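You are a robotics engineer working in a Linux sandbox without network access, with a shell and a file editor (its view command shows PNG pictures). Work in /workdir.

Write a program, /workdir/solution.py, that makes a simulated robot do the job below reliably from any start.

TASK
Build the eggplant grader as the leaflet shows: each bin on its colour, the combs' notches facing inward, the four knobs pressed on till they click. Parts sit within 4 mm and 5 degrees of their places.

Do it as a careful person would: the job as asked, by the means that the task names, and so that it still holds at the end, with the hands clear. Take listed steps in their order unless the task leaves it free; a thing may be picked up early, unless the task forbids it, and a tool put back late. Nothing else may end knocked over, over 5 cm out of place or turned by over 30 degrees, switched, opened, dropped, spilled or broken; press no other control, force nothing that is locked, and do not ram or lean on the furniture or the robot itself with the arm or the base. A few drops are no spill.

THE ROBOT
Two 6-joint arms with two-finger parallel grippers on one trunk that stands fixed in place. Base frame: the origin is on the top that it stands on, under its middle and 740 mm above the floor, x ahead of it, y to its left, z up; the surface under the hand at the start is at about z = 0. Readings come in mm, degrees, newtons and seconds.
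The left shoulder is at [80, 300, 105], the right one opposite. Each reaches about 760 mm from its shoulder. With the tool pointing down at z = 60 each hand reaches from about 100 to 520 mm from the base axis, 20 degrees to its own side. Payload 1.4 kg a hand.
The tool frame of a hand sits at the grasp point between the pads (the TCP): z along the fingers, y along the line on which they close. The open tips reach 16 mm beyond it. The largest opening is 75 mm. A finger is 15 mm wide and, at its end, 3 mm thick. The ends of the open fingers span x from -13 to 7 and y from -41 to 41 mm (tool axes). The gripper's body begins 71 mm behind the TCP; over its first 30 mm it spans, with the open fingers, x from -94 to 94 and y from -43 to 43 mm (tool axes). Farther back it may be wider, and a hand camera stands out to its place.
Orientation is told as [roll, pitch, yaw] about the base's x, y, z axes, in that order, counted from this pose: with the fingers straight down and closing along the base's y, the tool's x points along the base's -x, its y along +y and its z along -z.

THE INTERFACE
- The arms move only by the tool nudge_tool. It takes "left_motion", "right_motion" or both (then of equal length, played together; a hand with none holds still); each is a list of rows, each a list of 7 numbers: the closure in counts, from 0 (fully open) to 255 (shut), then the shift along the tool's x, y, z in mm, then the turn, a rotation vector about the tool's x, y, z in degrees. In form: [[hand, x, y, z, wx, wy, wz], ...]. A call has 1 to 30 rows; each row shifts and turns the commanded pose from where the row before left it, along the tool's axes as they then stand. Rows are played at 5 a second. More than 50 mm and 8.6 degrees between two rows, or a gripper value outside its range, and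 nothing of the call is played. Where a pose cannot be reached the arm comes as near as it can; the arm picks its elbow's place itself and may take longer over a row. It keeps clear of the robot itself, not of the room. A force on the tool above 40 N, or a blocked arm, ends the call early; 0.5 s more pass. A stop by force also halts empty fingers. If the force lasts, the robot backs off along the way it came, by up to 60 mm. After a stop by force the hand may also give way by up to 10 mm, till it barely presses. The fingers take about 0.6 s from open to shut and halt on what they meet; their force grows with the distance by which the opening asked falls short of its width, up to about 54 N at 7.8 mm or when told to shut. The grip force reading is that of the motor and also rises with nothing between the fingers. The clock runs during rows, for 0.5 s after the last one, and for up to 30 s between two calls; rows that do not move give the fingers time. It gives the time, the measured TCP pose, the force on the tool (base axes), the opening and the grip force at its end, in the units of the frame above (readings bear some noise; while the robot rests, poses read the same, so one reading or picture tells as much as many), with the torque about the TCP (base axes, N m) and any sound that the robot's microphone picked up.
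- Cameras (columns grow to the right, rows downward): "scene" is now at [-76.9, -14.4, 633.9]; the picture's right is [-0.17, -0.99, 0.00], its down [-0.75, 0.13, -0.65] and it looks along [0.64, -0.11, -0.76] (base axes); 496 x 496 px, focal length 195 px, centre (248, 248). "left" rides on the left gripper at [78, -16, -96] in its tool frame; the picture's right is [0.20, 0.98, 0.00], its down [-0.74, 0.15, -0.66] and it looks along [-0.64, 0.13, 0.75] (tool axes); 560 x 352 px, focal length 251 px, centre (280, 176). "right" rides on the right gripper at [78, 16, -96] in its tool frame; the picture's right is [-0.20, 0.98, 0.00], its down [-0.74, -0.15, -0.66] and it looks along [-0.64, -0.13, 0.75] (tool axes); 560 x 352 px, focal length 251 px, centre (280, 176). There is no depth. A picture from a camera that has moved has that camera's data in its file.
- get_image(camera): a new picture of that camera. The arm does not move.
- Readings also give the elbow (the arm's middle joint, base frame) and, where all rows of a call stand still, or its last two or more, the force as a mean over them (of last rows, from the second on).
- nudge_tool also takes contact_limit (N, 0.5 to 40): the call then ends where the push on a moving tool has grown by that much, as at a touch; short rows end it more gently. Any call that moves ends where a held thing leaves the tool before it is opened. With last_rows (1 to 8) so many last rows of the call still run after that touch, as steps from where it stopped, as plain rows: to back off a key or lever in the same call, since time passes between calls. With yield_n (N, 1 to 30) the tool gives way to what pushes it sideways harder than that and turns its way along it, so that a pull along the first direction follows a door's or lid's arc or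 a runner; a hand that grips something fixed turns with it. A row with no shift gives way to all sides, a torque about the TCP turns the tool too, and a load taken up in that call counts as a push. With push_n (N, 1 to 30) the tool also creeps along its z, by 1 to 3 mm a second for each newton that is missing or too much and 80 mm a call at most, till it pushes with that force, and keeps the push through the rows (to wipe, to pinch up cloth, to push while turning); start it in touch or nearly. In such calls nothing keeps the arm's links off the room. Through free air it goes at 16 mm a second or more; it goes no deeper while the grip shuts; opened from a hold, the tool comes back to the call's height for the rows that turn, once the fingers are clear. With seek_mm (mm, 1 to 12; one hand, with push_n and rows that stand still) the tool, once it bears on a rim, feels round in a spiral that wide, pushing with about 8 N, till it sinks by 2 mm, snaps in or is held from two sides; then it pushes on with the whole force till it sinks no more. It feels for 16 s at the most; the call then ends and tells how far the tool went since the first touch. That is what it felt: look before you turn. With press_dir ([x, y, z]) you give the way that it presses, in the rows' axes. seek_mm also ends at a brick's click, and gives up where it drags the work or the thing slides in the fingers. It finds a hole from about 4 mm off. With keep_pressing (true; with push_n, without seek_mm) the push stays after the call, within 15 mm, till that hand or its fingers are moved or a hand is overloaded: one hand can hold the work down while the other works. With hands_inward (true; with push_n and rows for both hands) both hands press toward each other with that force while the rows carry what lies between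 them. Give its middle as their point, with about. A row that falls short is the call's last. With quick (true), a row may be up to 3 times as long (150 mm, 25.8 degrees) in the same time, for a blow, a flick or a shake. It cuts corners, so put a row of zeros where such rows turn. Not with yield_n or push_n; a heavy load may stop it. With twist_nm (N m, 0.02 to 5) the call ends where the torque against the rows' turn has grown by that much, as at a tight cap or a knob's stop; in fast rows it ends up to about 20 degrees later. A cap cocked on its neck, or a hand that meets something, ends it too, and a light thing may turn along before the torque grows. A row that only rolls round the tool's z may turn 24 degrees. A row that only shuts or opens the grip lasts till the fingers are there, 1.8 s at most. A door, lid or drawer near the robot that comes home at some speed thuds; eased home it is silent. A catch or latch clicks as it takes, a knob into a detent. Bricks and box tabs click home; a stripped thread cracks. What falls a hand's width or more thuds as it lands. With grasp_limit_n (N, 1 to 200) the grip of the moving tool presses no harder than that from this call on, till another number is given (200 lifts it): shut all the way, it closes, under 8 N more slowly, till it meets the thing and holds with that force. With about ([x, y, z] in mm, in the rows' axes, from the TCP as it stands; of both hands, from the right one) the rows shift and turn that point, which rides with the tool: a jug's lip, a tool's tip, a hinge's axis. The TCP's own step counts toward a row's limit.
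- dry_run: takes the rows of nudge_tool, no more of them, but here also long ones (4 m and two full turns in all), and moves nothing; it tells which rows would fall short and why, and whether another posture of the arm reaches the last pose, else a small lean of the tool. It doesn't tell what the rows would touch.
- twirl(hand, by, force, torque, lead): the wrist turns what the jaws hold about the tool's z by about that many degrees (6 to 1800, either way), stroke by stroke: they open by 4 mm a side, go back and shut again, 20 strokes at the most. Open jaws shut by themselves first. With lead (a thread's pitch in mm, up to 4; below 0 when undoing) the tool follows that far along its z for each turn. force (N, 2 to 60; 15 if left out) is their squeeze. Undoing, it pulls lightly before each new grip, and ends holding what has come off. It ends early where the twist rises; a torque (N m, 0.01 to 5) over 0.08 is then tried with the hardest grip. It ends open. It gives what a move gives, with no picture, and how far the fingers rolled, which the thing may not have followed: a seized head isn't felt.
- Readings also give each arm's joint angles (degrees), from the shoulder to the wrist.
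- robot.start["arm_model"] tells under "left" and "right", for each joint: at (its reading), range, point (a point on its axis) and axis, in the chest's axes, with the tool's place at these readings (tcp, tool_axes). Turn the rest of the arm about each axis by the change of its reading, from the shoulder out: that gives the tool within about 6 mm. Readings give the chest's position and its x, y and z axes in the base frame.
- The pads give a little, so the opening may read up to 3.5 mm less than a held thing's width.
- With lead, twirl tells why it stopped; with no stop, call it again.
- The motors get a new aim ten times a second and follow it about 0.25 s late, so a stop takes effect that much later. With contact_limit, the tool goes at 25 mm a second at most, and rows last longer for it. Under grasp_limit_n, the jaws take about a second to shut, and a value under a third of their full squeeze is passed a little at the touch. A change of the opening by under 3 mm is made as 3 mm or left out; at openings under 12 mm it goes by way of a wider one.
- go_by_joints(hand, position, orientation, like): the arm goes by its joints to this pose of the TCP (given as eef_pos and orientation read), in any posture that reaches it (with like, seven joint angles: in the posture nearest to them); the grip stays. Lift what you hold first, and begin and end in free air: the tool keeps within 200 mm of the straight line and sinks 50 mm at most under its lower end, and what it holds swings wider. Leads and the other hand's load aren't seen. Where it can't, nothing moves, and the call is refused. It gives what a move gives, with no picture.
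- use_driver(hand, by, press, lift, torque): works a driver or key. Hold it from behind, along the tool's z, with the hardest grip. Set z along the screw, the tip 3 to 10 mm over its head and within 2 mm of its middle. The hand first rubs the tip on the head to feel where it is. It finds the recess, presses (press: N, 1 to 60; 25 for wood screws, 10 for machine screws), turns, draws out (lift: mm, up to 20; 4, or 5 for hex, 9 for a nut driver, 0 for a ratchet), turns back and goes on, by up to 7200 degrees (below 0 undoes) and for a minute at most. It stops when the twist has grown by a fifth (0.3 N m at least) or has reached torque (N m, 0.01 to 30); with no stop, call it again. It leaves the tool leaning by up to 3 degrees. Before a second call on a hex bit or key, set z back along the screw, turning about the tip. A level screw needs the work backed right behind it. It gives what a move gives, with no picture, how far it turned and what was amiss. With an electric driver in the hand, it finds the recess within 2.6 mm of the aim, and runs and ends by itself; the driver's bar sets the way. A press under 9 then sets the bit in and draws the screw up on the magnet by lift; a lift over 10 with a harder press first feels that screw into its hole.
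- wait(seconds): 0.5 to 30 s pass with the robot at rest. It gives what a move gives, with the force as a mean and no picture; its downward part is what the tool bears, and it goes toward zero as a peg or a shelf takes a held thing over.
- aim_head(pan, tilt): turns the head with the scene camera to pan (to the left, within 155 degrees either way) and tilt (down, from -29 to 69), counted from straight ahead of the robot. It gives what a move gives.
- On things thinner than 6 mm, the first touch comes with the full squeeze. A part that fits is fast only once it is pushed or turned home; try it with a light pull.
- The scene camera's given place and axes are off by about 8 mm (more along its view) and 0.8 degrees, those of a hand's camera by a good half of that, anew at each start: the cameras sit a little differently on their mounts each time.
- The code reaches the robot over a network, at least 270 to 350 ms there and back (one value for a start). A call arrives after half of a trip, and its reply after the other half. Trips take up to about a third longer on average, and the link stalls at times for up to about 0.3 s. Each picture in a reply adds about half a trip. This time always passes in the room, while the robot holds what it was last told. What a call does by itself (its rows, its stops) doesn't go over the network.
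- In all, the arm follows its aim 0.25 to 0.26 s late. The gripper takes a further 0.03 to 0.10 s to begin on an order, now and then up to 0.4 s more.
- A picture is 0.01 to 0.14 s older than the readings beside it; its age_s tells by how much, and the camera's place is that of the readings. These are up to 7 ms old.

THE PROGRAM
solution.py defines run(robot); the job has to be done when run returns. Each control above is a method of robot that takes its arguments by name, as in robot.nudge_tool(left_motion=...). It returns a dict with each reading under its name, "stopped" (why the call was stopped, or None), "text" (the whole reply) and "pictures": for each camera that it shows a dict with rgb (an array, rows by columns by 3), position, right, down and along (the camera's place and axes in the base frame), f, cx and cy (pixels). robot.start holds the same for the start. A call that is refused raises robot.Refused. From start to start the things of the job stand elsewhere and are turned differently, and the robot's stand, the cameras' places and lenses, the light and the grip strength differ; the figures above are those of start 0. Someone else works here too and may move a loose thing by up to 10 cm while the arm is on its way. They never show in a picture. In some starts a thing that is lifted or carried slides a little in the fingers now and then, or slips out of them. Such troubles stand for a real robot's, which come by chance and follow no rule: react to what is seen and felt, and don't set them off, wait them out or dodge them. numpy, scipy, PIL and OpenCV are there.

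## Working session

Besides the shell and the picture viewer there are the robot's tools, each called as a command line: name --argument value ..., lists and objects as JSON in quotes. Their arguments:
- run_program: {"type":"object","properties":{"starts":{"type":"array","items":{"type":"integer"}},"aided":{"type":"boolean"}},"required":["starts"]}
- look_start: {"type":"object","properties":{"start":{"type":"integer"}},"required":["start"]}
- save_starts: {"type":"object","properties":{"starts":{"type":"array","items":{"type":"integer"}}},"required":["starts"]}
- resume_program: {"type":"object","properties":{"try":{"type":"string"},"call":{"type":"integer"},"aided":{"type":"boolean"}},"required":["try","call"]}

Start 0 reads:
t: 0.0
left_eef_pos: [397.1, 296.6, 106.4]
left_orientation: [-0.3, 0.8, 0.0]
left_wrist_force: [0.1, -0.5, 0.5]
left_ft_torque: [-0.01, 0.03, -0.01]
left_width: 75.0
left_finger_force: 0.0
left_joint angles: [0.4, 25.2, 0.0, 78.0, 77.6, 89.7, 0.3]
left_elbow: [191.9, 299.0, 343.9]
right_eef_pos: [396.7, -296.9, 121.9]
right_orientation: [0.2, 1.5, 0.1]
right_wrist_force: [0.0, 0.5, 0.8]
right_ft_torque: [0.03, 0.0, 0.01]
right_width: 75.0
right_finger_force: 0.1
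right_joint angles: [0.4, 25.9, 0.0, 73.7, 81.8, 89.8, 0.3]
right_elbow: [195.1, -298.9, 342.0]
chest position: [-0.0, 0.1, 104.9]
chest axes: [[1.0, 0.0, 0.0], [0.0, 1.0, 0.0], [0.0, 0.0, 1.0]]
head pan, tilt: [-9.8, 49.5]
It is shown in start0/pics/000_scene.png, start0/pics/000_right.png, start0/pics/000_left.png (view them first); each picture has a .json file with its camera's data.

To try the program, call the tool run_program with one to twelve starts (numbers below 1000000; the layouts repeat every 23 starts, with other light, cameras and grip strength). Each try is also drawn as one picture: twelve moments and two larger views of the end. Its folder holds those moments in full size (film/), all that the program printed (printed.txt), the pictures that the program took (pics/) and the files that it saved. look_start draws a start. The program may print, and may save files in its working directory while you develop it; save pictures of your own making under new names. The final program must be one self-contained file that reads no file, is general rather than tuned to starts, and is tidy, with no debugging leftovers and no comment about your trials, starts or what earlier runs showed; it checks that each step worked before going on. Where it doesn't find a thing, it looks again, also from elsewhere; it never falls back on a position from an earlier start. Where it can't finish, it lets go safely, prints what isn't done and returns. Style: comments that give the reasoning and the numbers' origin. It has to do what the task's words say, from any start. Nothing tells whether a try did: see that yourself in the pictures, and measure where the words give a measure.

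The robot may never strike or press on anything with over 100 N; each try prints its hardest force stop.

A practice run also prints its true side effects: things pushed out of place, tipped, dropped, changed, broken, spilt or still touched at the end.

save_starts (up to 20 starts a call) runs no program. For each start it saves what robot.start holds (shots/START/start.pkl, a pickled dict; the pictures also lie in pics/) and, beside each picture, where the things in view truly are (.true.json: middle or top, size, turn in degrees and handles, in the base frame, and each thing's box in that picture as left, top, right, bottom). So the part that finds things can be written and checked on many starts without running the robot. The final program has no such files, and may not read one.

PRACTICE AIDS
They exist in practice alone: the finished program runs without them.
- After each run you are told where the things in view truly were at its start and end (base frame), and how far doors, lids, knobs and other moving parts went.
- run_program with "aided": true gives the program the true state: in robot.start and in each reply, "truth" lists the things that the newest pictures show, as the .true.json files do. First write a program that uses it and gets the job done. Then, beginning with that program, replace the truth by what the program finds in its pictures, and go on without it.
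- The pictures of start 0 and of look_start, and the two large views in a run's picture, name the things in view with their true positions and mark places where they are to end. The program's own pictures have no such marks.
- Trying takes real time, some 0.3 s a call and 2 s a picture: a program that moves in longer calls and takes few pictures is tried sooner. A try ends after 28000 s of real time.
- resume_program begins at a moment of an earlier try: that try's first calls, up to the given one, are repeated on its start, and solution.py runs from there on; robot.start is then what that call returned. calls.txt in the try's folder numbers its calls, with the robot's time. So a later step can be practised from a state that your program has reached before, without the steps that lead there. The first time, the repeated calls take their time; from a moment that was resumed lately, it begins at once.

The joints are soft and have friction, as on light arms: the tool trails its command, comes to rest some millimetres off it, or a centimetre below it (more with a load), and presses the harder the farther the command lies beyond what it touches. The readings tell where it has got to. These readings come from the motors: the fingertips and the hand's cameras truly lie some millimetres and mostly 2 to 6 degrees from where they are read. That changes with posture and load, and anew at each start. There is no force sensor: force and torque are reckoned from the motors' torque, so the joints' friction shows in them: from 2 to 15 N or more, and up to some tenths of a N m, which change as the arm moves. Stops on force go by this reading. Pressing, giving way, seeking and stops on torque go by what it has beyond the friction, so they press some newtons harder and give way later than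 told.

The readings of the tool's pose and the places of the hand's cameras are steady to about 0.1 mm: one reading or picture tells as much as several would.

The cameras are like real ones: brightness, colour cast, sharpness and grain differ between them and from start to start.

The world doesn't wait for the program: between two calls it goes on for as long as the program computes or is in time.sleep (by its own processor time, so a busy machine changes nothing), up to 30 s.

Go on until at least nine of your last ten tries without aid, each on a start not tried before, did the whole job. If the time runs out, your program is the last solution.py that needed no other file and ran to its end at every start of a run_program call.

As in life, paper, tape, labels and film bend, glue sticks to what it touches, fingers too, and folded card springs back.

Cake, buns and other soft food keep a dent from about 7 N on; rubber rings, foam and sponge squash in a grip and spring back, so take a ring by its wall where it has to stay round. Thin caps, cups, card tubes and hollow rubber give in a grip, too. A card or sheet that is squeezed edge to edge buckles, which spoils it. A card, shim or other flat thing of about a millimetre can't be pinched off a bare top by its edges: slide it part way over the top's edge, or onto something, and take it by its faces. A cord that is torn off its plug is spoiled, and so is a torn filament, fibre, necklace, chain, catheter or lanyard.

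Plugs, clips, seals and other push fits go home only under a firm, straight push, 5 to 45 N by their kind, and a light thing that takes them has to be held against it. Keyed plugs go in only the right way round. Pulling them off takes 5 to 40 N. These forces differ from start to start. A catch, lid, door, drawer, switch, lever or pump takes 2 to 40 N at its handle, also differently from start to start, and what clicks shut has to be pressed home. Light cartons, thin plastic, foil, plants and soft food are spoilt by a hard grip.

```bash
cd /workdir; ls -laR . | head -50; cat start0/pics/*.json
```

```text
.:
total 16
drwxr-xr-x  4 agent agent 4096 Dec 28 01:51 .
drwxr-xr-x 22 root  root  4096 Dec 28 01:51 ..
drwxr-xr-x  2 agent agent 4096 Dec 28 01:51 pics
drwxr-xr-x  3 agent agent 4096 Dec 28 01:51 start0

./pics:
total 8
drwxr-xr-x 2 agent agent 4096 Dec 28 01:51 .
drwxr-xr-x 4 agent agent 4096 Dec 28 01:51 ..

./start0:
total 12
drwxr-xr-x 3 agent agent 4096 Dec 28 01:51 .
drwxr-xr-x 4 agent agent 4096 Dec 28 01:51 ..
drwxr-xr-x 2 agent agent 4096 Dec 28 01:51 pics

./start0/pics:
total 972
drwxr-xr-x 2 agent agent   4096 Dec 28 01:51 .
drwxr-xr-x 3 agent agent   4096 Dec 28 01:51 ..
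-rw-r--r-- 1 agent agent    196 Jan  1  1970 000_left.json
-rw-r--r-- 1 agent agent 303624 Jan  1  1970 000_left.png
-rw-r--r-- 1 agent agent    197 Jan  1  1970 000_right.json
-rw-r--r-- 1 agent agent 305659 Jan  1  1970 000_right.png
-rw-r--r-- 1 agent agent    196 Jan  1  1970 000_scene.json
-rw-r--r-- 1 agent agent 360039 Jan  1  1970 000_scene.png
{"position": [319.3, 281.4, 204.1], "right": [-0.2032, 0.9791, -0.0012], "down": [0.7467, 0.1558, 0.6467], "along": [0.6334, 0.1305, -0.7628], "f": 251.0, "cx": 280.0, "cy": 176.0, "age_s": 0.041}{"position": [322.0, -281.2, 220.5], "right": [0.2011, 0.9796, 0.0007], "down": [0.7543, -0.1553, 0.6379], "along": [0.6249, -0.1278, -0.7702], "f": 251.0, "cx": 280.0, "cy": 176.0, "age_s": 0.018}{"position": [-76.9, -14.4, 633.9], "right": [-0.1701, -0.9854, 0.0], "down": [-0.7492, 0.1293, -0.6496], "along": [0.6401, -0.1105, -0.7603], "f": 195.0, "cx": 248.0, "cy": 248.0, "age_s": 0.037}
```

View /workdir/start0/pics/000_scene.png

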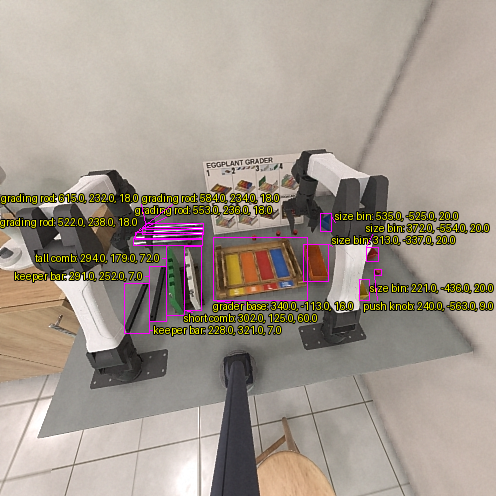

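View /workdir/start0/pics/000_right.png

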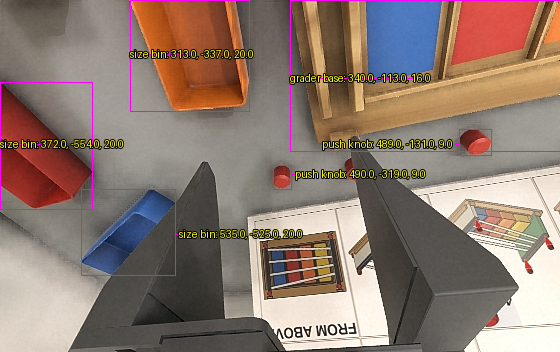

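View /workdir/start0/pics/000_left.png

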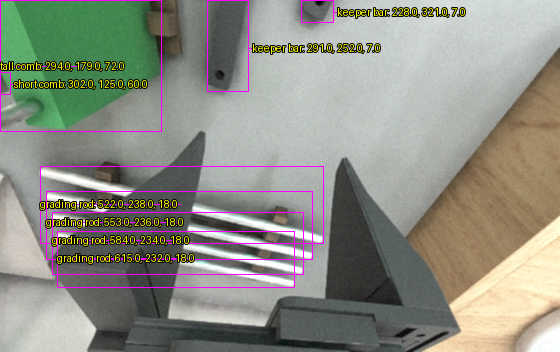

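save_starts --starts '[0,1,2,3,4,5,6,7,8,9,10,11]'

```text
shots/0: start.pkl, pics/000_scene.true.json, pics/000_right.true.json, pics/000_left.true.json
shots/1: start.pkl, pics/000_scene.true.json, pics/000_right.true.json, pics/000_left.true.json
shots/2: start.pkl, pics/000_scene.true.json, pics/000_right.true.json, pics/000_left.true.json
shots/3: start.pkl, pics/000_scene.true.json, pics/000_right.true.json, pics/000_left.true.json
shots/4: start.pkl, pics/000_scene.true.json, pics/000_right.true.json, pics/000_left.true.json
shots/5: start.pkl, pics/000_scene.true.json, pics/000_right.true.json, pics/000_left.true.json
shots/6: start.pkl, pics/000_scene.true.json, pics/000_right.true.json, pics/000_left.true.json
shots/7: start.pkl, pics/000_scene.true.json, pics/000_right.true.json, pics/000_left.true.json
shots/8: start.pkl, pics/000_scene.true.json, pics/000_right.true.json, pics/000_left.true.json
shots/9: start.pkl, pics/000_scene.true.json, pics/000_right.true.json, pics/000_left.true.json
shots/10: start.pkl, pics/000_scene.true.json, pics/000_right.true.json, pics/000_left.true.json
shots/11: start.pkl, pics/000_scene.true.json, pics/000_right.true.json, pics/000_left.true.json
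```

look_start --start 1

```text
t: 0.0
left_eef_pos: [397.4, 296.7, 119.9]
left_orientation: [-0.3, 0.7, 0.0]
left_wrist_force: [-0.3, 0.1, 0.8]
left_ft_torque: [0.0, -0.02, 0.0]
left_width: 75.0
left_finger_force: 0.0
left_joint angles: [0.4, 25.2, 0.0, 74.9, 80.6, 89.7, 0.4]
left_elbow: [193.0, 298.9, 343.9]
right_eef_pos: [397.3, -296.6, 121.8]
right_orientation: [0.3, 1.3, 0.0]
right_wrist_force: [-0.2, -0.2, 0.1]
right_ft_torque: [0.0, 0.03, -0.01]
right_width: 75.0
right_finger_force: 0.1
right_joint angles: [0.4, 25.9, 0.0, 73.6, 81.7, 89.7, 0.4]
right_elbow: [194.8, -299.0, 343.0]
chest position: [-0.1, 0.1, 105.0]
chest axes: [[1.0, 0.0, 0.0], [0.0, 1.0, 0.0], [0.0, 0.0, 1.0]]
head pan, tilt: [-11.7, 56.9]
pictures: runs/002_start1/pics/000_scene.png, runs/002_start1/pics/000_right.png, runs/002_start1/pics/000_left.png
```

```bash
cd /workdir; ls -R shots/0 runs; cat shots/0/pics/000_scene.true.json; echo; cat shots/0/pics/000_right.true.json; python3 -c "
import pickle
d=pickle.load(open('shots/0/start.pkl','rb'))
for k,v in d.items():
    if k!='pictures': print(k, v)
"; nproc; free -g; python3 -V; pip list 2>/dev/null
```

```text
runs:
002_start1

runs/002_start1:
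pics

runs/002_start1/pics:
000_left.json
000_left.png
000_right.json
000_right.png
000_scene.json
000_scene.png

shots/0:
pics
start.pkl

shots/0/pics:
000_left.json
000_left.png
000_left.true.json
000_right.json
000_right.png
000_right.true.json
000_scene.json
000_scene.png
000_scene.true.json
{"time_s": 0.0, "things": [{"name": "grader base", "centre": [340.0, -113.0, 16.0], "size": [326.0, 228.0, 32.0], "yaw": -90.0, "tilt": 0, "foot_top_z": [0.0, 32.0], "box": [213, 237, 307, 300]}, {"name": "size bin", "centre": [221.0, -436.0, 20.0], "size": [56.0, 151.0, 40.0], "yaw": 83.0, "tilt": 0, "foot_top_z": [0.0, 40.0], "box": [359, 279, 369, 300]}, {"name": "size bin", "centre": [313.0, -337.0, 20.0], "size": [56.0, 151.0, 40.0], "yaw": -99.0, "tilt": 0, "foot_top_z": [0.0, 40.0], "box": [303, 244, 328, 281]}, {"name": "size bin", "centre": [372.0, -554.0, 20.0], "size": [56.0, 151.0, 40.0], "yaw": -86.0, "tilt": 0, "foot_top_z": [0.0, 40.0], "box": [366, 247, 378, 261]}, {"name": "size bin", "centre": [535.0, -525.0, 20.0], "size": [56.0, 151.0, 40.0], "yaw": 28.0, "tilt": 0, "foot_top_z": [0.0, 40.0], "box": [320, 213, 331, 231]}, {"name": "tall comb", "centre": [294.0, 179.0, 72.0], "size": [16.0, 208.0, 128.0], "yaw": -82.0, "tilt": 0, "foot_top_z": [8.0, 137.0], "box": [166, 245, 184, 315]}, {"name": "keeper bar", "centre": [291.0, 252.0, 7.0], "size": [16.0, 208.0, 14.0], "yaw": -93.0, "tilt": 0, "foot_top_z": [0.0, 14.0], "box": [149, 266, 166, 321]}, {"name": "short comb", "centre": [302.0, 125.0, 60.0], "size": [16.0, 208.0, 104.0], "yaw": -82.0, "tilt": 0, "foot_top_z": [8.0, 112.0], "box": [184, 246, 201, 310]}, {"name": "keeper bar", "centre": [228.0, 321.0, 7.0], "size": [16.0, 208.0, 14.0], "yaw": 79.0, "tilt": 0, "foot_top_z": [0.0, 14.0], "box": [124, 283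, 149, 333]}, {"name": "grading rod", "centre": [522.0, 238.0, 18.0], "size": [10.0, 10.0, 286.0], "yaw": 176.0, "tilt": 90, "foot_top_z": [12.0, 24.0], "box": [133, 238, 202, 245]}, {"name": "grading rod", "centre": [553.0, 236.0, 18.0], "size": [10.0, 10.0, 286.0], "yaw": 176.0, "tilt": 90, "foot_top_z": [12.0, 24.0], "box": [135, 232, 202, 239]}, {"name": "grading rod", "centre": [584.0, 234.0, 18.0], "size": [10.0, 10.0, 286.0], "yaw": 176.0, "tilt": 90, "foot_top_z": [12.0, 24.0], "box": [142, 227, 203, 234]}, {"name": "grading rod", "centre": [615.0, 232.0, 18.0], "size": [10.0, 10.0, 286.0], "yaw": 176.0, "tilt": 90, "foot_top_z": [12.0, 24.0], "box": [145, 223, 203, 229]}, {"name": "push knob", "centre": [490.0, -319.0, 9.0], "size": [19.0, 19.0, 18.0], "yaw": 126.0, "tilt": 0, "foot_top_z": [0.0, 19.0]}, {"name": "push knob", "centre": [240.0, -563.0, 9.0], "size": [19.0, 19.0, 18.0], "yaw": 131.0, "tilt": 0, "foot_top_z": [0.0, 19.0], "box": [374, 269, 381, 275]}, {"name": "push knob", "centre": [489.0, -131.0, 9.0], "size": [19.0, 19.0, 18.0], "yaw": 65.0, "tilt": 0, "foot_top_z": [0.0, 19.0]}]}
{"time_s": 0.0, "things": [{"name": "grader base", "centre": [340.0, -113.0, 16.0], "size": [326.0, 228.0, 32.0], "yaw": -90.0, "tilt": 0, "foot_top_z": [0.0, 32.0], "box": [290, 0, 560, 151]}, {"name": "size bin", "centre": [221.0, -436.0, 20.0], "size": [56.0, 151.0, 40.0], "yaw": 83.0, "tilt": 0, "foot_top_z": [0.0, 40.0]}, {"name": "size bin", "centre": [313.0, -337.0, 20.0], "size": [56.0, 151.0, 40.0], "yaw": -99.0, "tilt": 0, "foot_top_z": [0.0, 40.0], "box": [130, 0, 249, 111]}, {"name": "size bin", "centre": [372.0, -554.0, 20.0], "size": [56.0, 151.0, 40.0], "yaw": -86.0, "tilt": 0, "foot_top_z": [0.0, 40.0], "box": [0, 82, 92, 209]}, {"name": "size bin", "centre":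 [535.0, -525.0, 20.0], "size": [56.0, 151.0, 40.0], "yaw": 28.0, "tilt": 0, "foot_top_z": [0.0, 40.0], "box": [81, 189, 175, 275]}, {"name": "tall comb", "centre": [294.0, 179.0, 72.0], "size": [16.0, 208.0, 128.0], "yaw": -82.0, "tilt": 0, "foot_top_z": [8.0, 137.0]}, {"name": "keeper bar", "centre": [291.0, 252.0, 7.0], "size": [16.0, 208.0, 14.0], "yaw": -93.0, "tilt": 0, "foot_top_z": [0.0, 14.0]}, {"name": "short comb", "centre": [302.0, 125.0, 60.0], "size": [16.0, 208.0, 104.0], "yaw": -82.0, "tilt": 0, "foot_top_z": [8.0, 112.0]}, {"name": "keeper bar", "centre": [228.0, 321.0, 7.0], "size": [16.0, 208.0, 14.0], "yaw": 79.0, "tilt": 0, "foot_top_z": [0.0, 14.0]}, {"name": "grading rod", "centre": [522.0, 238.0, 18.0], "size": [10.0, 10.0, 286.0], "yaw": 176.0, "tilt": 90, "foot_top_z": [12.0, 24.0]}, {"name": "grading rod", "centre": [553.0, 236.0, 18.0], "size": [10.0, 10.0, 286.0], "yaw": 176.0, "tilt": 90, "foot_top_z": [12.0, 24.0]}, {"name": "grading rod", "centre": [584.0, 234.0, 18.0], "size": [10.0, 10.0, 286.0], "yaw": 176.0, "tilt": 90, "foot_top_z": [12.0, 24.0]}, {"name": "grading rod", "centre": [615.0, 232.0, 18.0], "size": [10.0, 10.0, 286.0], "yaw": 176.0, "tilt": 90, "foot_top_z": [12.0, 24.0]}, {"name": "push knob", "centre": [490.0, -319.0, 9.0], "size": [19.0, 19.0, 18.0], "yaw": 126.0, "tilt": 0, "foot_top_z": [0.0, 19.0], "box": [273, 165, 291, 189]}, {"name": "push knob", "centre": [240.0, -563.0, 9.0], "size": [19.0, 19.0, 18.0], "yaw": 131.0, "tilt": 0, "foot_top_z": [0.0, 19.0]}, {"name": "push knob", "centre": [489.0, -131.0, 9.0], "size": [19.0, 19.0, 18.0], "yaw": 65.0, "tilt": 0, "foot_top_z": [0.0, 19.0], "box": [459, 129, 491, 155]}]}stopped None
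text t: 0.0
left_eef_pos: [397.1, 296.6, 106.4]
left_orientation: [-0.3, 0.8, 0.0]
left_wrist_force: [0.1, -0.5, 0.5]
left_ft_torque: [-0.01, 0.03, -0.01]
left_width: 75.0
left_finger_force: 0.0
left_joint angles: [0.4, 25.2, 0.0, 78.0, 77.6, 89.7, 0.3]
left_elbow: [191.9, 299.0, 343.9]
right_eef_pos: [396.7, -296.9, 121.9]
right_orientation: [0.2, 1.5, 0.1]
right_wrist_force: [0.0, 0.5, 0.8]
right_ft_torque: [0.03, 0.0, 0.01]
right_width: 75.0
right_finger_force: 0.1
right_joint angles: [0.4, 25.9, 0.0, 73.7, 81.8, 89.8, 0.3]
right_elbow: [195.1, -298.9, 342.0]
chest position: [-0.0, 0.1, 104.9]
chest axes: [[1.0, 0.0, 0.0], [0.0, 1.0, 0.0], [0.0, 0.0, 1.0]]
head pan, tilt: [-9.8, 49.5]
t 0.0
left_eef_pos [397.1, 296.6, 106.4]
left_orientation [-0.3, 0.8, 0.0]
left_wrist_force [0.1, -0.5, 0.5]
left_ft_torque [-0.01, 0.03, -0.01]
left_width 75.0
left_finger_force 0.0
left_joint angles [0.4, 25.2, 0.0, 78.0, 77.6, 89.7, 0.3]
left_elbow [191.9, 299.0, 343.9]
right_eef_pos [396.7, -296.9, 121.9]
right_orientation [0.2, 1.5, 0.1]
right_wrist_force [0.0, 0.5, 0.8]
right_ft_torque [0.03, 0.0, 0.01]
right_width 75.0
right_finger_force 0.1
right_joint angles [0.4, 25.9, 0.0, 73.7, 81.8, 89.8, 0.3]
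right_elbow [195.1, -298.9, 342.0]
chest position [-0.0, 0.1, 104.9]
chest axes [[1.0, 0.0, 0.0], [0.0, 1.0, 0.0], [0.0, 0.0, 1.0]]
head pan, tilt [-9.8, 49.5]
arm_model {'left': {'at': [0.36, 25.21, 0.0, 78.04, 77.57, 89.67, 0.35], 'range': [[-148.0, 173.0], [-88.0, 118.0], [0.0, 0.0], [2.0, 175.0], [-88.0, 88.0], [2.0, 178.0], [-118.0, 118.0]], 'point': [[60.0, 300.0, -40.9], [80.0, 299.9, 0.0], [80.0, 299.9, 0.0], [192.4, 299.2, 238.9], [444.7, 297.6, 241.1], [483.1, 297.4, 166.6], [443.1, 297.4, 131.8]], 'axis': [[0.0, 0.0, -1.0], [0.0062, 1.0, 0.0], [0.0, 0.0, 0.0], [0.0062, 1.0, 0.0], [0.0062, 1.0, 0.0], [0.9999, -0.0062, -0.0143], [0.0143, 0.0057, 0.9999]], 'slides': [False, False, False, False, False, False, False], 'tcp': [397.2, 296.7, 1.5], 'tool_axes': [[-0.9999, 0.0001, 0.0143], [0.0, 1.0, -0.0057], [-0.0143, -0.0057, -0.9999]]}, 'right': {'at': [0.39, 25.91, 0.0, 73.72, 81.83, 89.76, 0.3], 'range': [[-148.0, 173.0], [-88.0, 118.0], [0.0, 0.0], [2.0, 175.0], [-88.0, 88.0], [2.0, 178.0], [-118.0, 118.0]], 'point': [[60.0, -300.0, -40.9], [80.0, -299.8, 0.0], [80.0, -299.8, 0.0], [195.4, -299.1, 237.5], [446.9, -297.4, 255.6], [484.5, -297.1, 180.7], [444.1, -297.3, 146.4]], 'axis': [[0.0, 0.0, 1.0], [-0.0067, 1.0, 0.0], [0.0, 0.0, 0.0], [-0.0067, 1.0, 0.0], [-0.0067, 1.0, 0.0], [-0.9997, -0.0067, 0.0256], [-0.0256, 0.0041, -0.9997]], 'slides': [False, False, False, False, False, False, False], 'tcp': [396.8, -296.8, 16.6], 'tool_axes': [[-0.9997, -0.0015, 0.0256], [-0.0014, 1.0, 0.0041], [-0.0256, 0.0041, -0.9997]]}}
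2
               total        used        free      shared  buff/cache   available
Mem:               3           0           3           0           0           3
Swap:              0           0           0
Python 3.13.15
```

View /workdir/runs/002_start1/pics/000_scene.png

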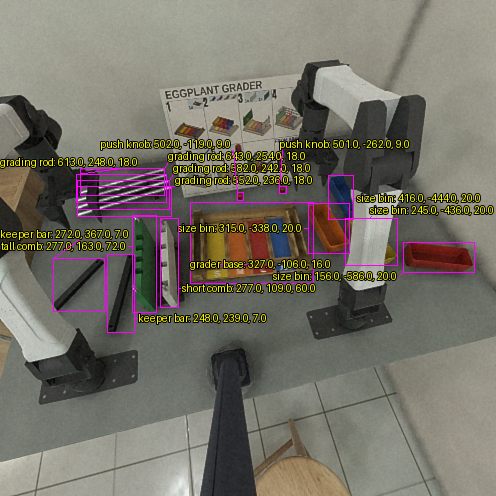

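save_starts --starts '[12,13,14,15,16,17,18,19,20,21,22]'

```text
shots/12: start.pkl, pics/000_scene.true.json, pics/000_right.true.json, pics/000_left.true.json
shots/13: start.pkl, pics/000_scene.true.json, pics/000_right.true.json, pics/000_left.true.json
shots/14: start.pkl, pics/000_scene.true.json, pics/000_right.true.json, pics/000_left.true.json
shots/15: start.pkl, pics/000_scene.true.json, pics/000_right.true.json, pics/000_left.true.json
shots/16: start.pkl, pics/000_scene.true.json, pics/000_right.true.json, pics/000_left.true.json
shots/17: start.pkl, pics/000_scene.true.json, pics/000_right.true.json, pics/000_left.true.json
shots/18: start.pkl, pics/000_scene.true.json, pics/000_right.true.json, pics/000_left.true.json
shots/19: start.pkl, pics/000_scene.true.json, pics/000_right.true.json, pics/000_left.true.json
shots/20: start.pkl, pics/000_scene.true.json, pics/000_right.true.json, pics/000_left.true.json
shots/21: start.pkl, pics/000_scene.true.json, pics/000_right.true.json, pics/000_left.true.json
shots/22: start.pkl, pics/000_scene.true.json, pics/000_right.true.json, pics/000_left.true.json
```

```bash
cd /workdir; cat > showtruth.py <<'E'
import json,sys,pickle
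for s in map(int,sys.argv[1:]):
    d=pickle.load(open(f'shots/{s}/start.pkl','rb'))
    print('== start',s, 'head',d['head pan, tilt'], [(k,p['rgb'].shape,p['f']) for k,p in d['pictures'].items()], d['pictures']['scene']['position'], d['left_eef_pos'], d['right_eef_pos'])
    seen=[]
    for c in ['scene','left','right']:
        for t in json.load(open(f'shots/{s}/pics/000_{c}.true.json'))['things']:
            t.pop('box',None)
            if t not in seen: seen.append(t)
    for t in seen: print('  ',t['name'],t['centre'],t['size'],t['yaw'],t['tilt'],{k:v for k,v in t.items() if k not in('name','centre','size','yaw','tilt')})
E
python3 showtruth.py 1 2 3; python3 -c "
import cv2,scipy,numpy,PIL;print(cv2.__version__,scipy.__version__,numpy.__version__)
try:
  import matplotlib;print('mpl')
except Exception as e: print(e)
"
```

```text
== start 1 head [-11.7, 56.9] [('scene', (496, 496, 3), 256.8), ('right', (352, 560, 3), 251.0), ('left', (352, 560, 3), 251.0)] [-85.8 -15.4 623.4] [397.4, 296.7, 119.9] [397.3, -296.6, 121.8]
   grader base [327.0, -106.0, 16.0] [326.0, 228.0, 32.0] -96.0 0 {'foot_top_z': [0.0, 32.0]}
   size bin [245.0, -436.0, 20.0] [56.0, 151.0, 40.0] -83.0 0 {'foot_top_z': [0.0, 40.0]}
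   size bin [315.0, -338.0, 20.0] [56.0, 151.0, 40.0] -88.0 0 {'foot_top_z': [0.0, 40.0]}
   size bin [156.0, -586.0, 20.0] [56.0, 151.0, 40.0] -20.0 0 {'foot_top_z': [0.0, 40.0]}
   size bin [416.0, -444.0, 20.0] [56.0, 151.0, 40.0] -90.0 0 {'foot_top_z': [0.0, 40.0]}
   tall comb [277.0, 163.0, 72.0] [16.0, 208.0, 128.0] -90.0 0 {'foot_top_z': [8.0, 137.0]}
   keeper bar [248.0, 239.0, 7.0] [16.0, 208.0, 14.0] -102.0 0 {'foot_top_z': [0.0, 14.0]}
   short comb [277.0, 109.0, 60.0] [16.0, 208.0, 104.0] -90.0 0 {'foot_top_z': [8.0, 112.0]}
   keeper bar [272.0, 367.0, 7.0] [16.0, 208.0, 14.0] -131.0 0 {'foot_top_z': [0.0, 14.0]}
   grading rod [552.0, 236.0, 18.0] [10.0, 10.0, 286.0] -168.0 90 {'foot_top_z': [12.0, 24.0]}
   grading rod [582.0, 242.0, 18.0] [10.0, 10.0, 286.0] -168.0 90 {'foot_top_z': [12.0, 24.0]}
   grading rod [613.0, 248.0, 18.0] [10.0, 10.0, 286.0] -168.0 90 {'foot_top_z': [12.0, 24.0]}
   grading rod [643.0, 254.0, 18.0] [10.0, 10.0, 286.0] -168.0 90 {'foot_top_z': [12.0, 24.0]}
   push knob [501.0, -262.0, 9.0] [19.0, 19.0, 18.0] -34.0 0 {'foot_top_z': [0.0, 19.0]}
   push knob [625.0, -425.0, 9.0] [19.0, 19.0, 18.0] 104.0 0 {'foot_top_z': [0.0, 19.0]}
   push knob [502.0, -119.0, 9.0] [19.0, 19.0, 18.0] 154.0 0 {'foot_top_z': [0.0, 19.0]}
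== start 2 head [-6.0, 46.2] [('scene', (496, 496, 3), 202.8), ('right', (352, 560, 3), 251.0), ('left', (352, 560, 3), 251.0)] [-72.   -9.3 637.8] [395.6, 296.4, 117.1] [397.8, -296.7, 121.9]
   grader base [313.0, -98.0, 16.0] [326.0, 228.0, 32.0] -94.0 0 {'foot_top_z': [0.0, 32.0]}
   size bin [441.0, -473.0, 20.0] [56.0, 151.0, 40.0] -4.0 0 {'foot_top_z': [0.0, 40.0]}
   size bin [213.0, -344.0, 20.0] [56.0, 151.0, 40.0] -81.0 0 {'foot_top_z': [0.0, 40.0]}
   size bin [313.0, -545.0, 20.0] [56.0, 151.0, 40.0] 172.0 0 {'foot_top_z': [0.0, 40.0]}
   size bin [611.0, -484.0, 20.0] [56.0, 151.0, 40.0] 21.0 0 {'foot_top_z': [0.0, 40.0]}
   tall comb [302.0, 173.0, 72.0] [16.0, 208.0, 128.0] -87.0 0 {'foot_top_z': [8.0, 137.0]}
   keeper bar [349.0, 231.0, 7.0] [16.0, 208.0, 14.0] -86.0 0 {'foot_top_z': [0.0, 14.0]}
   short comb [304.0, 119.0, 60.0] [16.0, 208.0, 104.0] -87.0 0 {'foot_top_z': [8.0, 112.0]}
   keeper bar [306.0, 357.0, 7.0] [16.0, 208.0, 14.0] 38.0 0 {'foot_top_z': [0.0, 14.0]}
   grading rod [548.0, 238.0, 18.0] [10.0, 10.0, 286.0] 173.0 90 {'foot_top_z': [12.0, 24.0]}
   grading rod [579.0, 234.0, 18.0] [10.0, 10.0, 286.0] 173.0 90 {'foot_top_z': [12.0, 24.0]}
   grading rod [610.0, 230.0, 18.0] [10.0, 10.0, 286.0] 173.0 90 {'foot_top_z': [12.0, 24.0]}
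   grading rod [640.0, 226.0, 18.0] [10.0, 10.0, 286.0] 173.0 90 {'foot_top_z': [12.0, 24.0]}
   push knob [465.0, -348.0, 9.0] [19.0, 19.0, 18.0] 174.0 0 {'foot_top_z': [0.0, 19.0]}
   push knob [410.0, -324.0, 9.0] [19.0, 19.0, 18.0] -148.0 0 {'foot_top_z': [0.0, 19.0]}
   comb holder [303.0, 146.0, 11.0] [100.0, 180.0, 22.0] -87.0 0 {'foot_top_z': [0.0, 22.0]}
== start 3 head [-9.3, 56.7] [('scene', (496, 496, 3), 211.9), ('right', (352, 560, 3), 251.0), ('left', (352, 560, 3), 251.0)] [-85.  -12.3 623.7] [397.2, 296.6, 116.7] [397.6, -297.0, 121.6]
   grader base [363.0, -64.0, 16.0] [326.0, 228.0, 32.0] -89.0 0 {'foot_top_z': [0.0, 32.0]}
   size bin [210.0, -381.0, 20.0] [56.0, 151.0, 40.0] -77.0 0 {'foot_top_z': [0.0, 40.0]}
   size bin [318.0, -284.0, 20.0] [56.0, 151.0, 40.0] -86.0 0 {'foot_top_z': [0.0, 40.0]}
   size bin [272.0, -534.0, 20.0] [56.0, 151.0, 40.0] 79.0 0 {'foot_top_z': [0.0, 40.0]}
   size bin [625.0, -414.0, 20.0] [56.0, 151.0, 40.0] 130.0 0 {'foot_top_z': [0.0, 40.0]}
   tall comb [327.0, 214.0, 72.0] [16.0, 208.0, 128.0] -87.0 0 {'foot_top_z': [8.0, 137.0]}
   keeper bar [247.0, 330.0, 7.0] [16.0, 208.0, 14.0] -95.0 0 {'foot_top_z': [0.0, 14.0]}
   short comb [330.0, 160.0, 60.0] [16.0, 208.0, 104.0] -87.0 0 {'foot_top_z': [8.0, 112.0]}
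   keeper bar [402.0, 375.0, 7.0] [16.0, 208.0, 14.0] -6.0 0 {'foot_top_z': [0.0, 14.0]}
   grading rod [507.0, 316.0, 18.0] [10.0, 10.0, 286.0] 165.0 90 {'foot_top_z': [12.0, 24.0]}
   grading rod [537.0, 308.0, 18.0] [10.0, 10.0, 286.0] 165.0 90 {'foot_top_z': [12.0, 24.0]}
   grading rod [567.0, 299.0, 18.0] [10.0, 10.0, 286.0] 165.0 90 {'foot_top_z': [12.0, 24.0]}
   grading rod [596.0, 291.0, 18.0] [10.0, 10.0, 286.0] 165.0 90 {'foot_top_z': [12.0, 24.0]}
   push knob [471.0, -329.0, 9.0] [19.0, 19.0, 18.0] -174.0 0 {'foot_top_z': [0.0, 19.0]}
   push knob [474.0, -268.0, 9.0] [19.0, 19.0, 18.0] 105.0 0 {'foot_top_z': [0.0, 19.0]}
   push knob [507.0, -175.0, 9.0] [19.0, 19.0, 18.0] -90.0 0 {'foot_top_z': [0.0, 19.0]}
4.12.0 1.16.1 2.3.5
No module named 'matplotlib'
```

```bash
cd /workdir; mkdir -p v; cat > mont.py <<'E'
import sys,cv2,numpy as np
# usage: mont.py out cols scale files...
out=sys.argv[1];cols=int(sys.argv[2]);sc=float(sys.argv[3]);fs=sys.argv[4:]
ims=[]
for f in fs:
    crop=None
    if '@' in f:
        f,c=f.split('@');crop=list(map(int,c.split(',')))
    im=cv2.imread(f)
    if crop: im=im[crop[1]:crop[3],crop[0]:crop[2]]
    im=cv2.resize(im,None,fx=sc,fy=sc,interpolation=cv2.INTER_CUBIC if sc>1 else cv2.INTER_AREA)
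    cv2.putText(im,'/'.join(f.split('/')[-3:]).replace('pics/','').replace('.png',''),(3,12),0,0.42,(0,255,255),1)
    ims.append(im)
h=max(i.shape[0] for i in ims);w=max(i.shape[1] for i in ims)
rows=(len(ims)+cols-1)//cols
M=np.zeros((rows*h,cols*w,3),np.uint8)
for k,i in enumerate(ims): M[k//cols*h:k//cols*h+i.shape[0],k%cols*w:k%cols*w+i.shape[1]]=i
cv2.imwrite(out,M)
E
python3 mont.py v/a.png 1 4 shots/1/pics/000_scene.png@130,60,380,340
python3 mont.py v/b.png 4 0.8 shots/{2,3,4,5,6,7,8,9,10,11,12,13}/pics/000_scene.png
```

```text
(no output)
```

View /workdir/v/a.png

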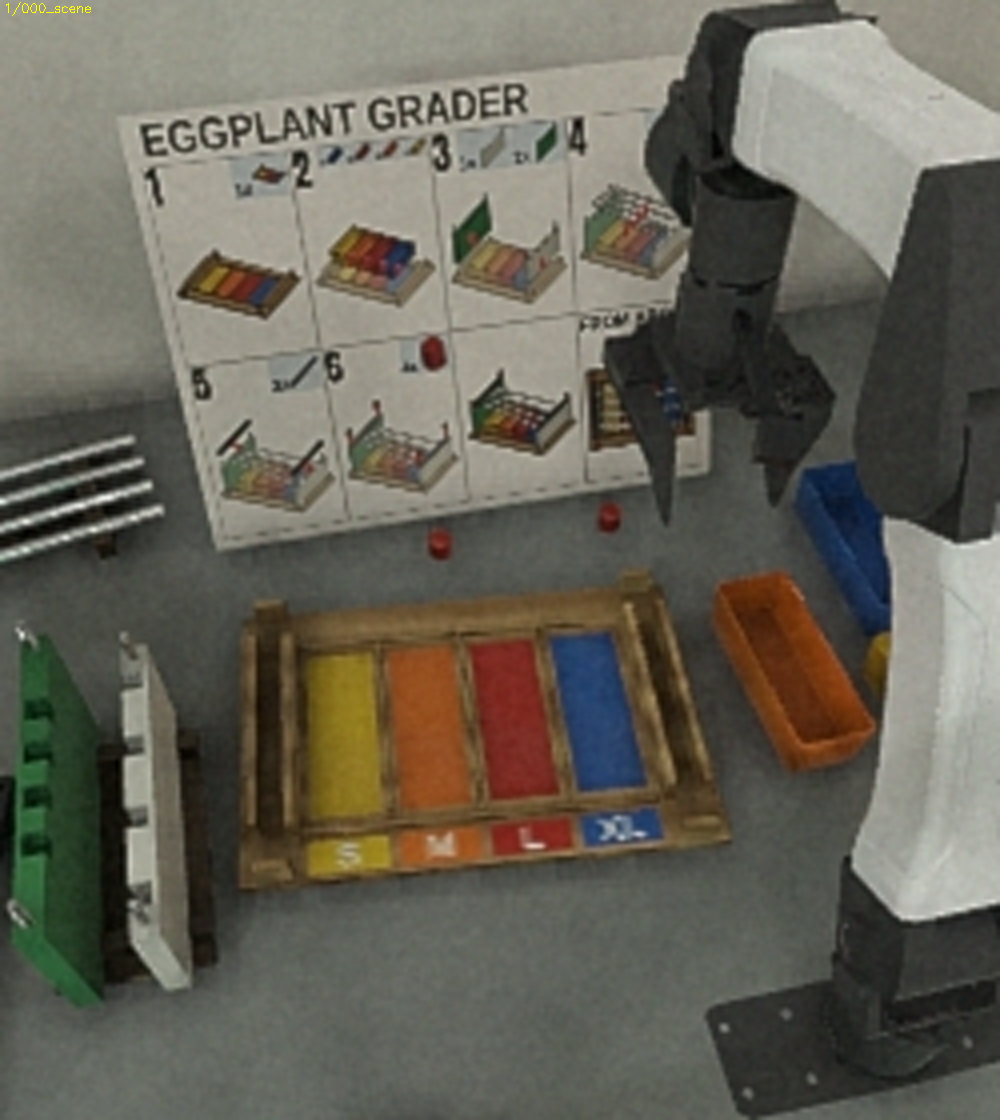

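View /workdir/v/b.png

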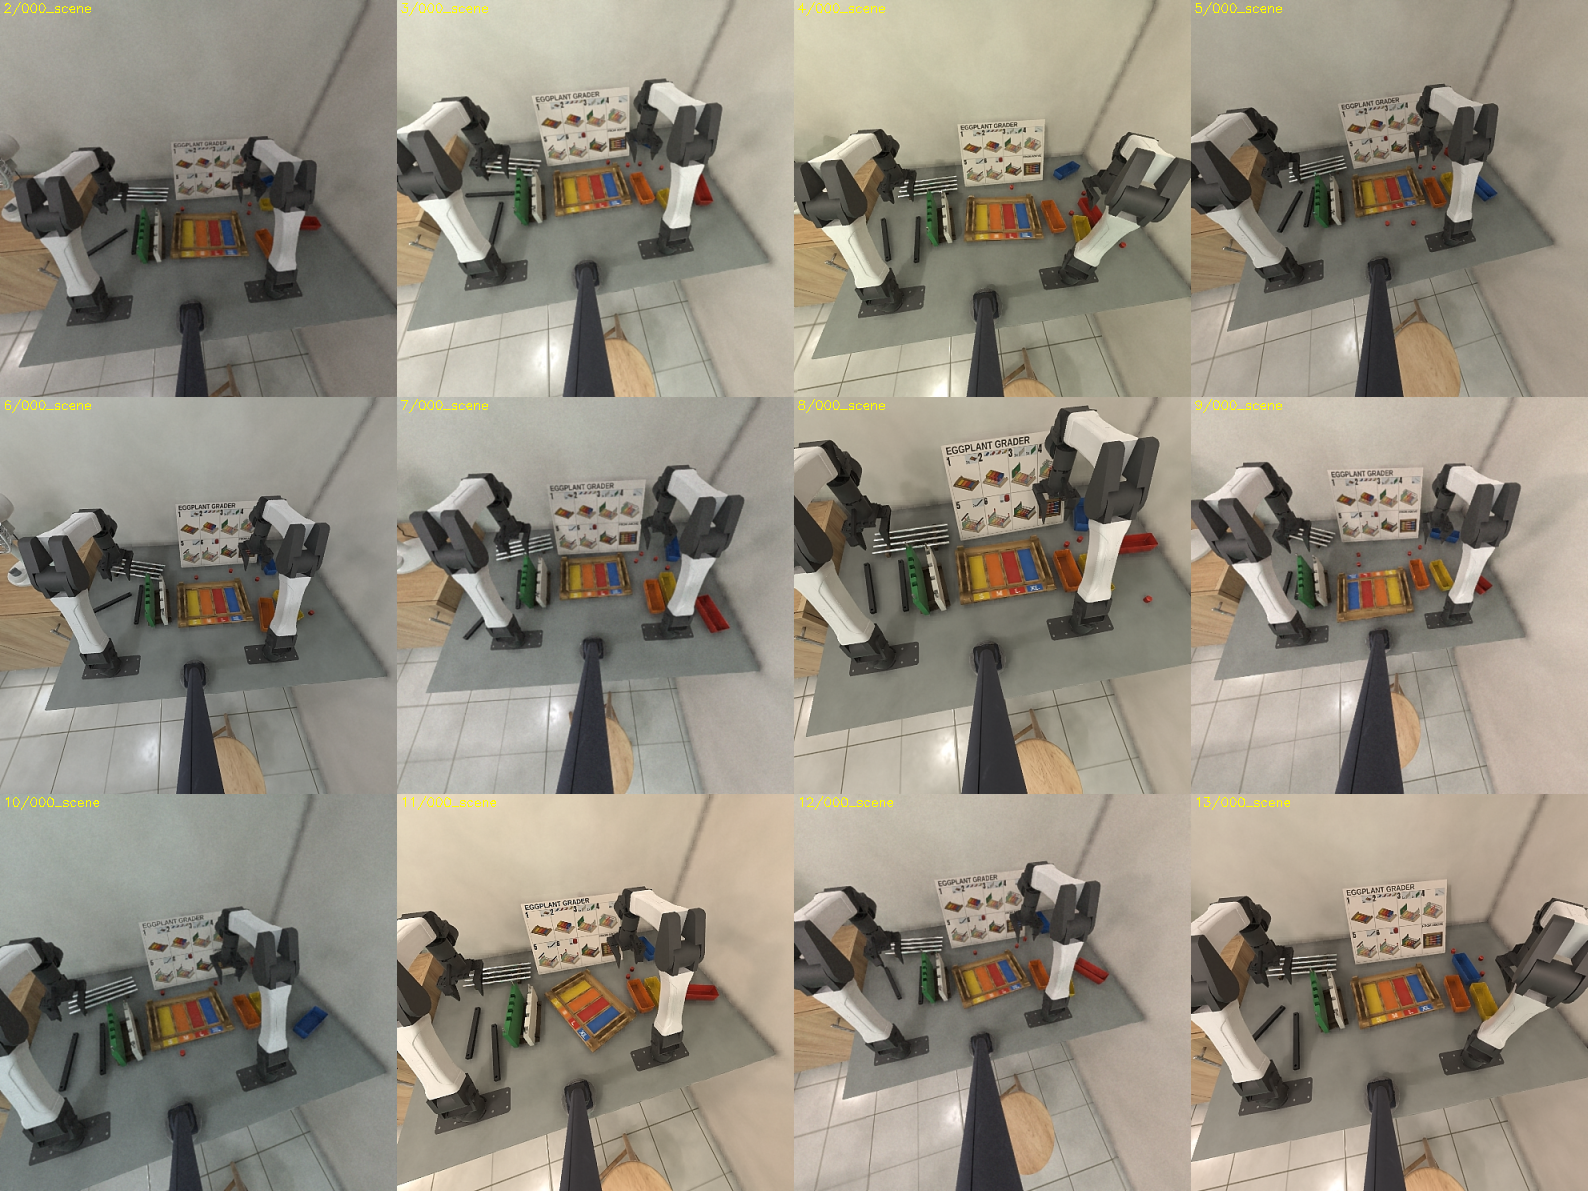

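```bash
cd /workdir; python3 mont.py v/b.png 3 1 shots/{14,15,16,17,18,19,20,21,22}/pics/000_scene.png
cat > showtruth2.py <<'E'
import json,sys,pickle
for s in range(23):
    d=pickle.load(open(f'shots/{s}/start.pkl','rb'))
    seen=[]
    for c in ['scene','left','right']:
        for t in json.load(open(f'shots/{s}/pics/000_{c}.true.json'))['things']:
            t.pop('box',None)
            if t not in seen: seen.append(t)
    o=f"{s} f{d['pictures']['scene']['f']:.0f} "
    last=None
    nrod=0
    for t in sorted(seen,key=lambda t:t['name']):
        if t['name']=='grading rod':
            nrod+=1
            if nrod>1: continue
        if t['name']!=last: o+=' '+t['name'].replace('grading ','').replace('grader ','').replace('size ','').replace('push ','').replace(' ','_')+':'
        last=t['name']
        o+='(%d,%d'%(t['centre'][0],t['centre'][1])+(')' if 'knob' in t['name'] else ',%d)'%t['yaw'])
        if t['name'] not in ('grader base','size bin','tall comb','short comb','keeper bar','grading rod','push knob'): o+=str(t['size'])
    print(o)
E
python3 showtruth2.py
```

```text
0 f195  base:(340,-113,-90) rod:(522,238,176) keeper_bar:(291,252,-93)(228,321,79) knob:(490,-319)(240,-563)(489,-131) short_comb:(302,125,-82) bin:(221,-436,83)(313,-337,-99)(372,-554,-86)(535,-525,28) tall_comb:(294,179,-82)
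1 f257  base:(327,-106,-96) rod:(552,236,-168) keeper_bar:(248,239,-102)(272,367,-131) knob:(501,-262)(625,-425)(502,-119) short_comb:(277,109,-90) bin:(245,-436,-83)(315,-338,-88)(156,-586,-20)(416,-444,-90) tall_comb:(277,163,-90)
2 f203  comb_holder:(303,146,-87)[100.0, 180.0, 22.0] base:(313,-98,-94) rod:(548,238,173) keeper_bar:(349,231,-86)(306,357,38) knob:(465,-348)(410,-324) short_comb:(304,119,-87) bin:(441,-473,-4)(213,-344,-81)(313,-545,172)(611,-484,21) tall_comb:(302,173,-87)
3 f212  base:(363,-64,-89) rod:(507,316,165) keeper_bar:(247,330,-95)(402,375,-6) knob:(471,-329)(474,-268)(507,-175) short_comb:(330,160,-87) bin:(210,-381,-77)(318,-284,-86)(272,-534,79)(625,-414,130) tall_comb:(327,214,-87)
4 f208  base:(335,-107,-95) rod:(519,234,-177) keeper_bar:(280,255,-83)(295,385,-70) knob:(312,-424)(420,-539)(509,-188) short_comb:(339,131,-83) bin:(202,-417,-103)(301,-325,-89)(295,-506,-91)(585,-515,-154) tall_comb:(333,185,-83)
5 f189  base:(349,-101,-91) rod:(518,220,-173) keeper_bar:(339,343,70)(344,259,83) knob:(434,-378)(457,-310)(178,-66) short_comb:(320,133,-89) bin:(286,-411,-87)(278,-311,-90)(539,-557,-156)(261,-539,103) tall_comb:(319,187,-89)
6 f201  base:(309,-105,-89) rod:(497,284,164) keeper_bar:(328,234,-90)(335,369,-151) knob:(213,-535)(461,-41)(493,-228) short_comb:(311,115,-85) bin:(254,-433,-81)(215,-327,79)(466,-570,-151)(525,-433,-90) tall_comb:(306,169,-85)
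7 f196  base:(341,-21,-88) rod:(498,325,-167) keeper_bar:(295,330,-83)(163,451,-122) knob:(461,-272)(363,-381)(416,-237) short_comb:(295,209,-87) bin:(242,-351,-90)(209,-273,89)(115,-482,-79)(478,-429,-100) tall_comb:(292,263,-87)
8 f253  base:(305,-102,-90) rod:(453,220,180) keeper_bar:(304,251,-84)(314,366,-78) knob:(369,-361)(384,-419)(409,-575) short_comb:(283,128,-83) bin:(218,-404,-87)(249,-318,-90)(317,-588,-3)(498,-463,-107) tall_comb:(276,182,-83)
9 f186  base:(216,4,91) rod:(574,351,155) keeper_bar:(330,343,-90)(276,400,86) knob:(446,64)(383,65)(460,-264) short_comb:(280,229,-81) bin:(266,-319,-82)(282,-214,-87)(226,-468,118)(527,-414,154) tall_comb:(273,282,-81)
10 f233  base:(355,-102,-90) rod:(528,223,-168) keeper_bar:(313,231,-87)(295,338,86) knob:(204,-45)(501,-280)(510,-23) short_comb:(323,112,-83) bin:(295,-412,-89)(300,-336,-91)(524,-525,-101)(178,-558,-158) tall_comb:(317,166,-83)
11 f228  base:(320,-112,-156) rod:(542,248,175) keeper_bar:(225,248,-85)(323,329,-93) knob:(420,-504)(463,-365)(424,-328) short_comb:(309,109,-98) bin:(291,-403,-92)(300,-327,-90)(249,-570,-19)(574,-487,-84) tall_comb:(316,163,-98)
12 f189  base:(306,-101,-82) rod:(545,251,172) keeper_bar:(341,222,-93)(382,354,111) knob:(510,-352)(474,-60)(497,-511) short_comb:(330,116,-90) bin:(192,-431,-107)(256,-332,-91)(220,-579,124)(608,-486,-86) tall_comb:(330,170,-90)
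13 f242  base:(353,-108,-84) rod:(523,262,176) keeper_bar:(228,260,-84)(285,382,54) knob:(544,-423)(386,-492)(474,-530) short_comb:(340,117,-81) bin:(248,-426,-95)(303,-338,-94)(220,-579,-149)(418,-425,-87) tall_comb:(332,170,-81)
14 f201  base:(355,-102,-90) rod:(506,224,-177) keeper_bar:(241,224,-85)(338,334,89) knob:(359,-427)(419,-320)(458,-382) short_comb:(336,102,-90) bin:(224,-416,-86)(290,-325,-83)(186,-545,49)(471,-458,-86) tall_comb:(336,156,-90)
15 f188  base:(392,-107,-86) rod:(523,265,157) keeper_bar:(242,283,-84)(245,409,112) knob:(453,-348)(393,-413)(626,-398) short_comb:(239,140,-71) bin:(114,-478,-38)(278,-357,-101)(283,-512,27)(496,-523,-157) tall_comb:(222,191,-71)
16 f214  base:(355,-102,-90) rod:(501,226,-179) keeper_bar:(359,224,-93)(264,353,-36) knob:(397,-306)(562,-405)(492,-292) short_comb:(344,108,-86) bin:(300,-426,-90)(262,-332,-89)(289,-558,149)(529,-517,-180) tall_comb:(340,162,-86)
17 f217  base:(354,-98,-89) rod:(543,215,-154) keeper_bar:(316,373,-93)(259,319,-86) knob:(428,-414)(439,-339)(481,-565) short_comb:(264,106,-91) bin:(246,-459,93)(276,-366,-87)(308,-585,118)(536,-448,-92) tall_comb:(265,160,-91)
18 f238  base:(355,-102,-90) rod:(527,266,167) keeper_bar:(106,153,-88)(256,292,-117) knob:(504,-231)(132,-198)(424,-377) short_comb:(332,112,-94) bin:(270,-414,-91)(319,-311,-90)(266,-557,36)(473,-525,150) tall_comb:(336,166,-94)
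19 f214  base:(339,-81,-90) rod:(484,271,-175) keeper_bar:(336,241,-85)(344,373,50) knob:(497,-189)(382,-429)(499,-85) short_comb:(304,129,-92) bin:(244,-442,-100)(372,-342,-101)(411,-582,-131)(553,-451,96) tall_comb:(306,183,-92)
20 f200  base:(355,-102,-90) rod:(534,276,157) keeper_bar:(342,247,-87)(303,372,35) knob:(509,-252)(446,-520)(142,-204) short_comb:(305,129,-84) bin:(286,-410,-97)(362,-321,-88)(182,-565,68)(560,-459,70) tall_comb:(299,182,-84)
21 f238  base:(355,-102,-90) rod:(536,233,-167) keeper_bar:(229,355,-49)(387,356,152) knob:(202,-79)(517,-76)(126,-127) short_comb:(308,154,-91) bin:(269,-403,-89)(321,-318,-91)(385,-548,6)(542,-491,71) tall_comb:(309,208,-91)
22 f254  base:(328,-86,-91) rod:(521,242,-164) keeper_bar:(348,390,100)(287,309,-102) knob:(471,-296)(382,-395)(377,-446) short_comb:(300,157,-113) bin:(236,-415,-78)(256,-315,-90)(258,-566,-25)(561,-488,157) tall_comb:(322,207,-113)
```

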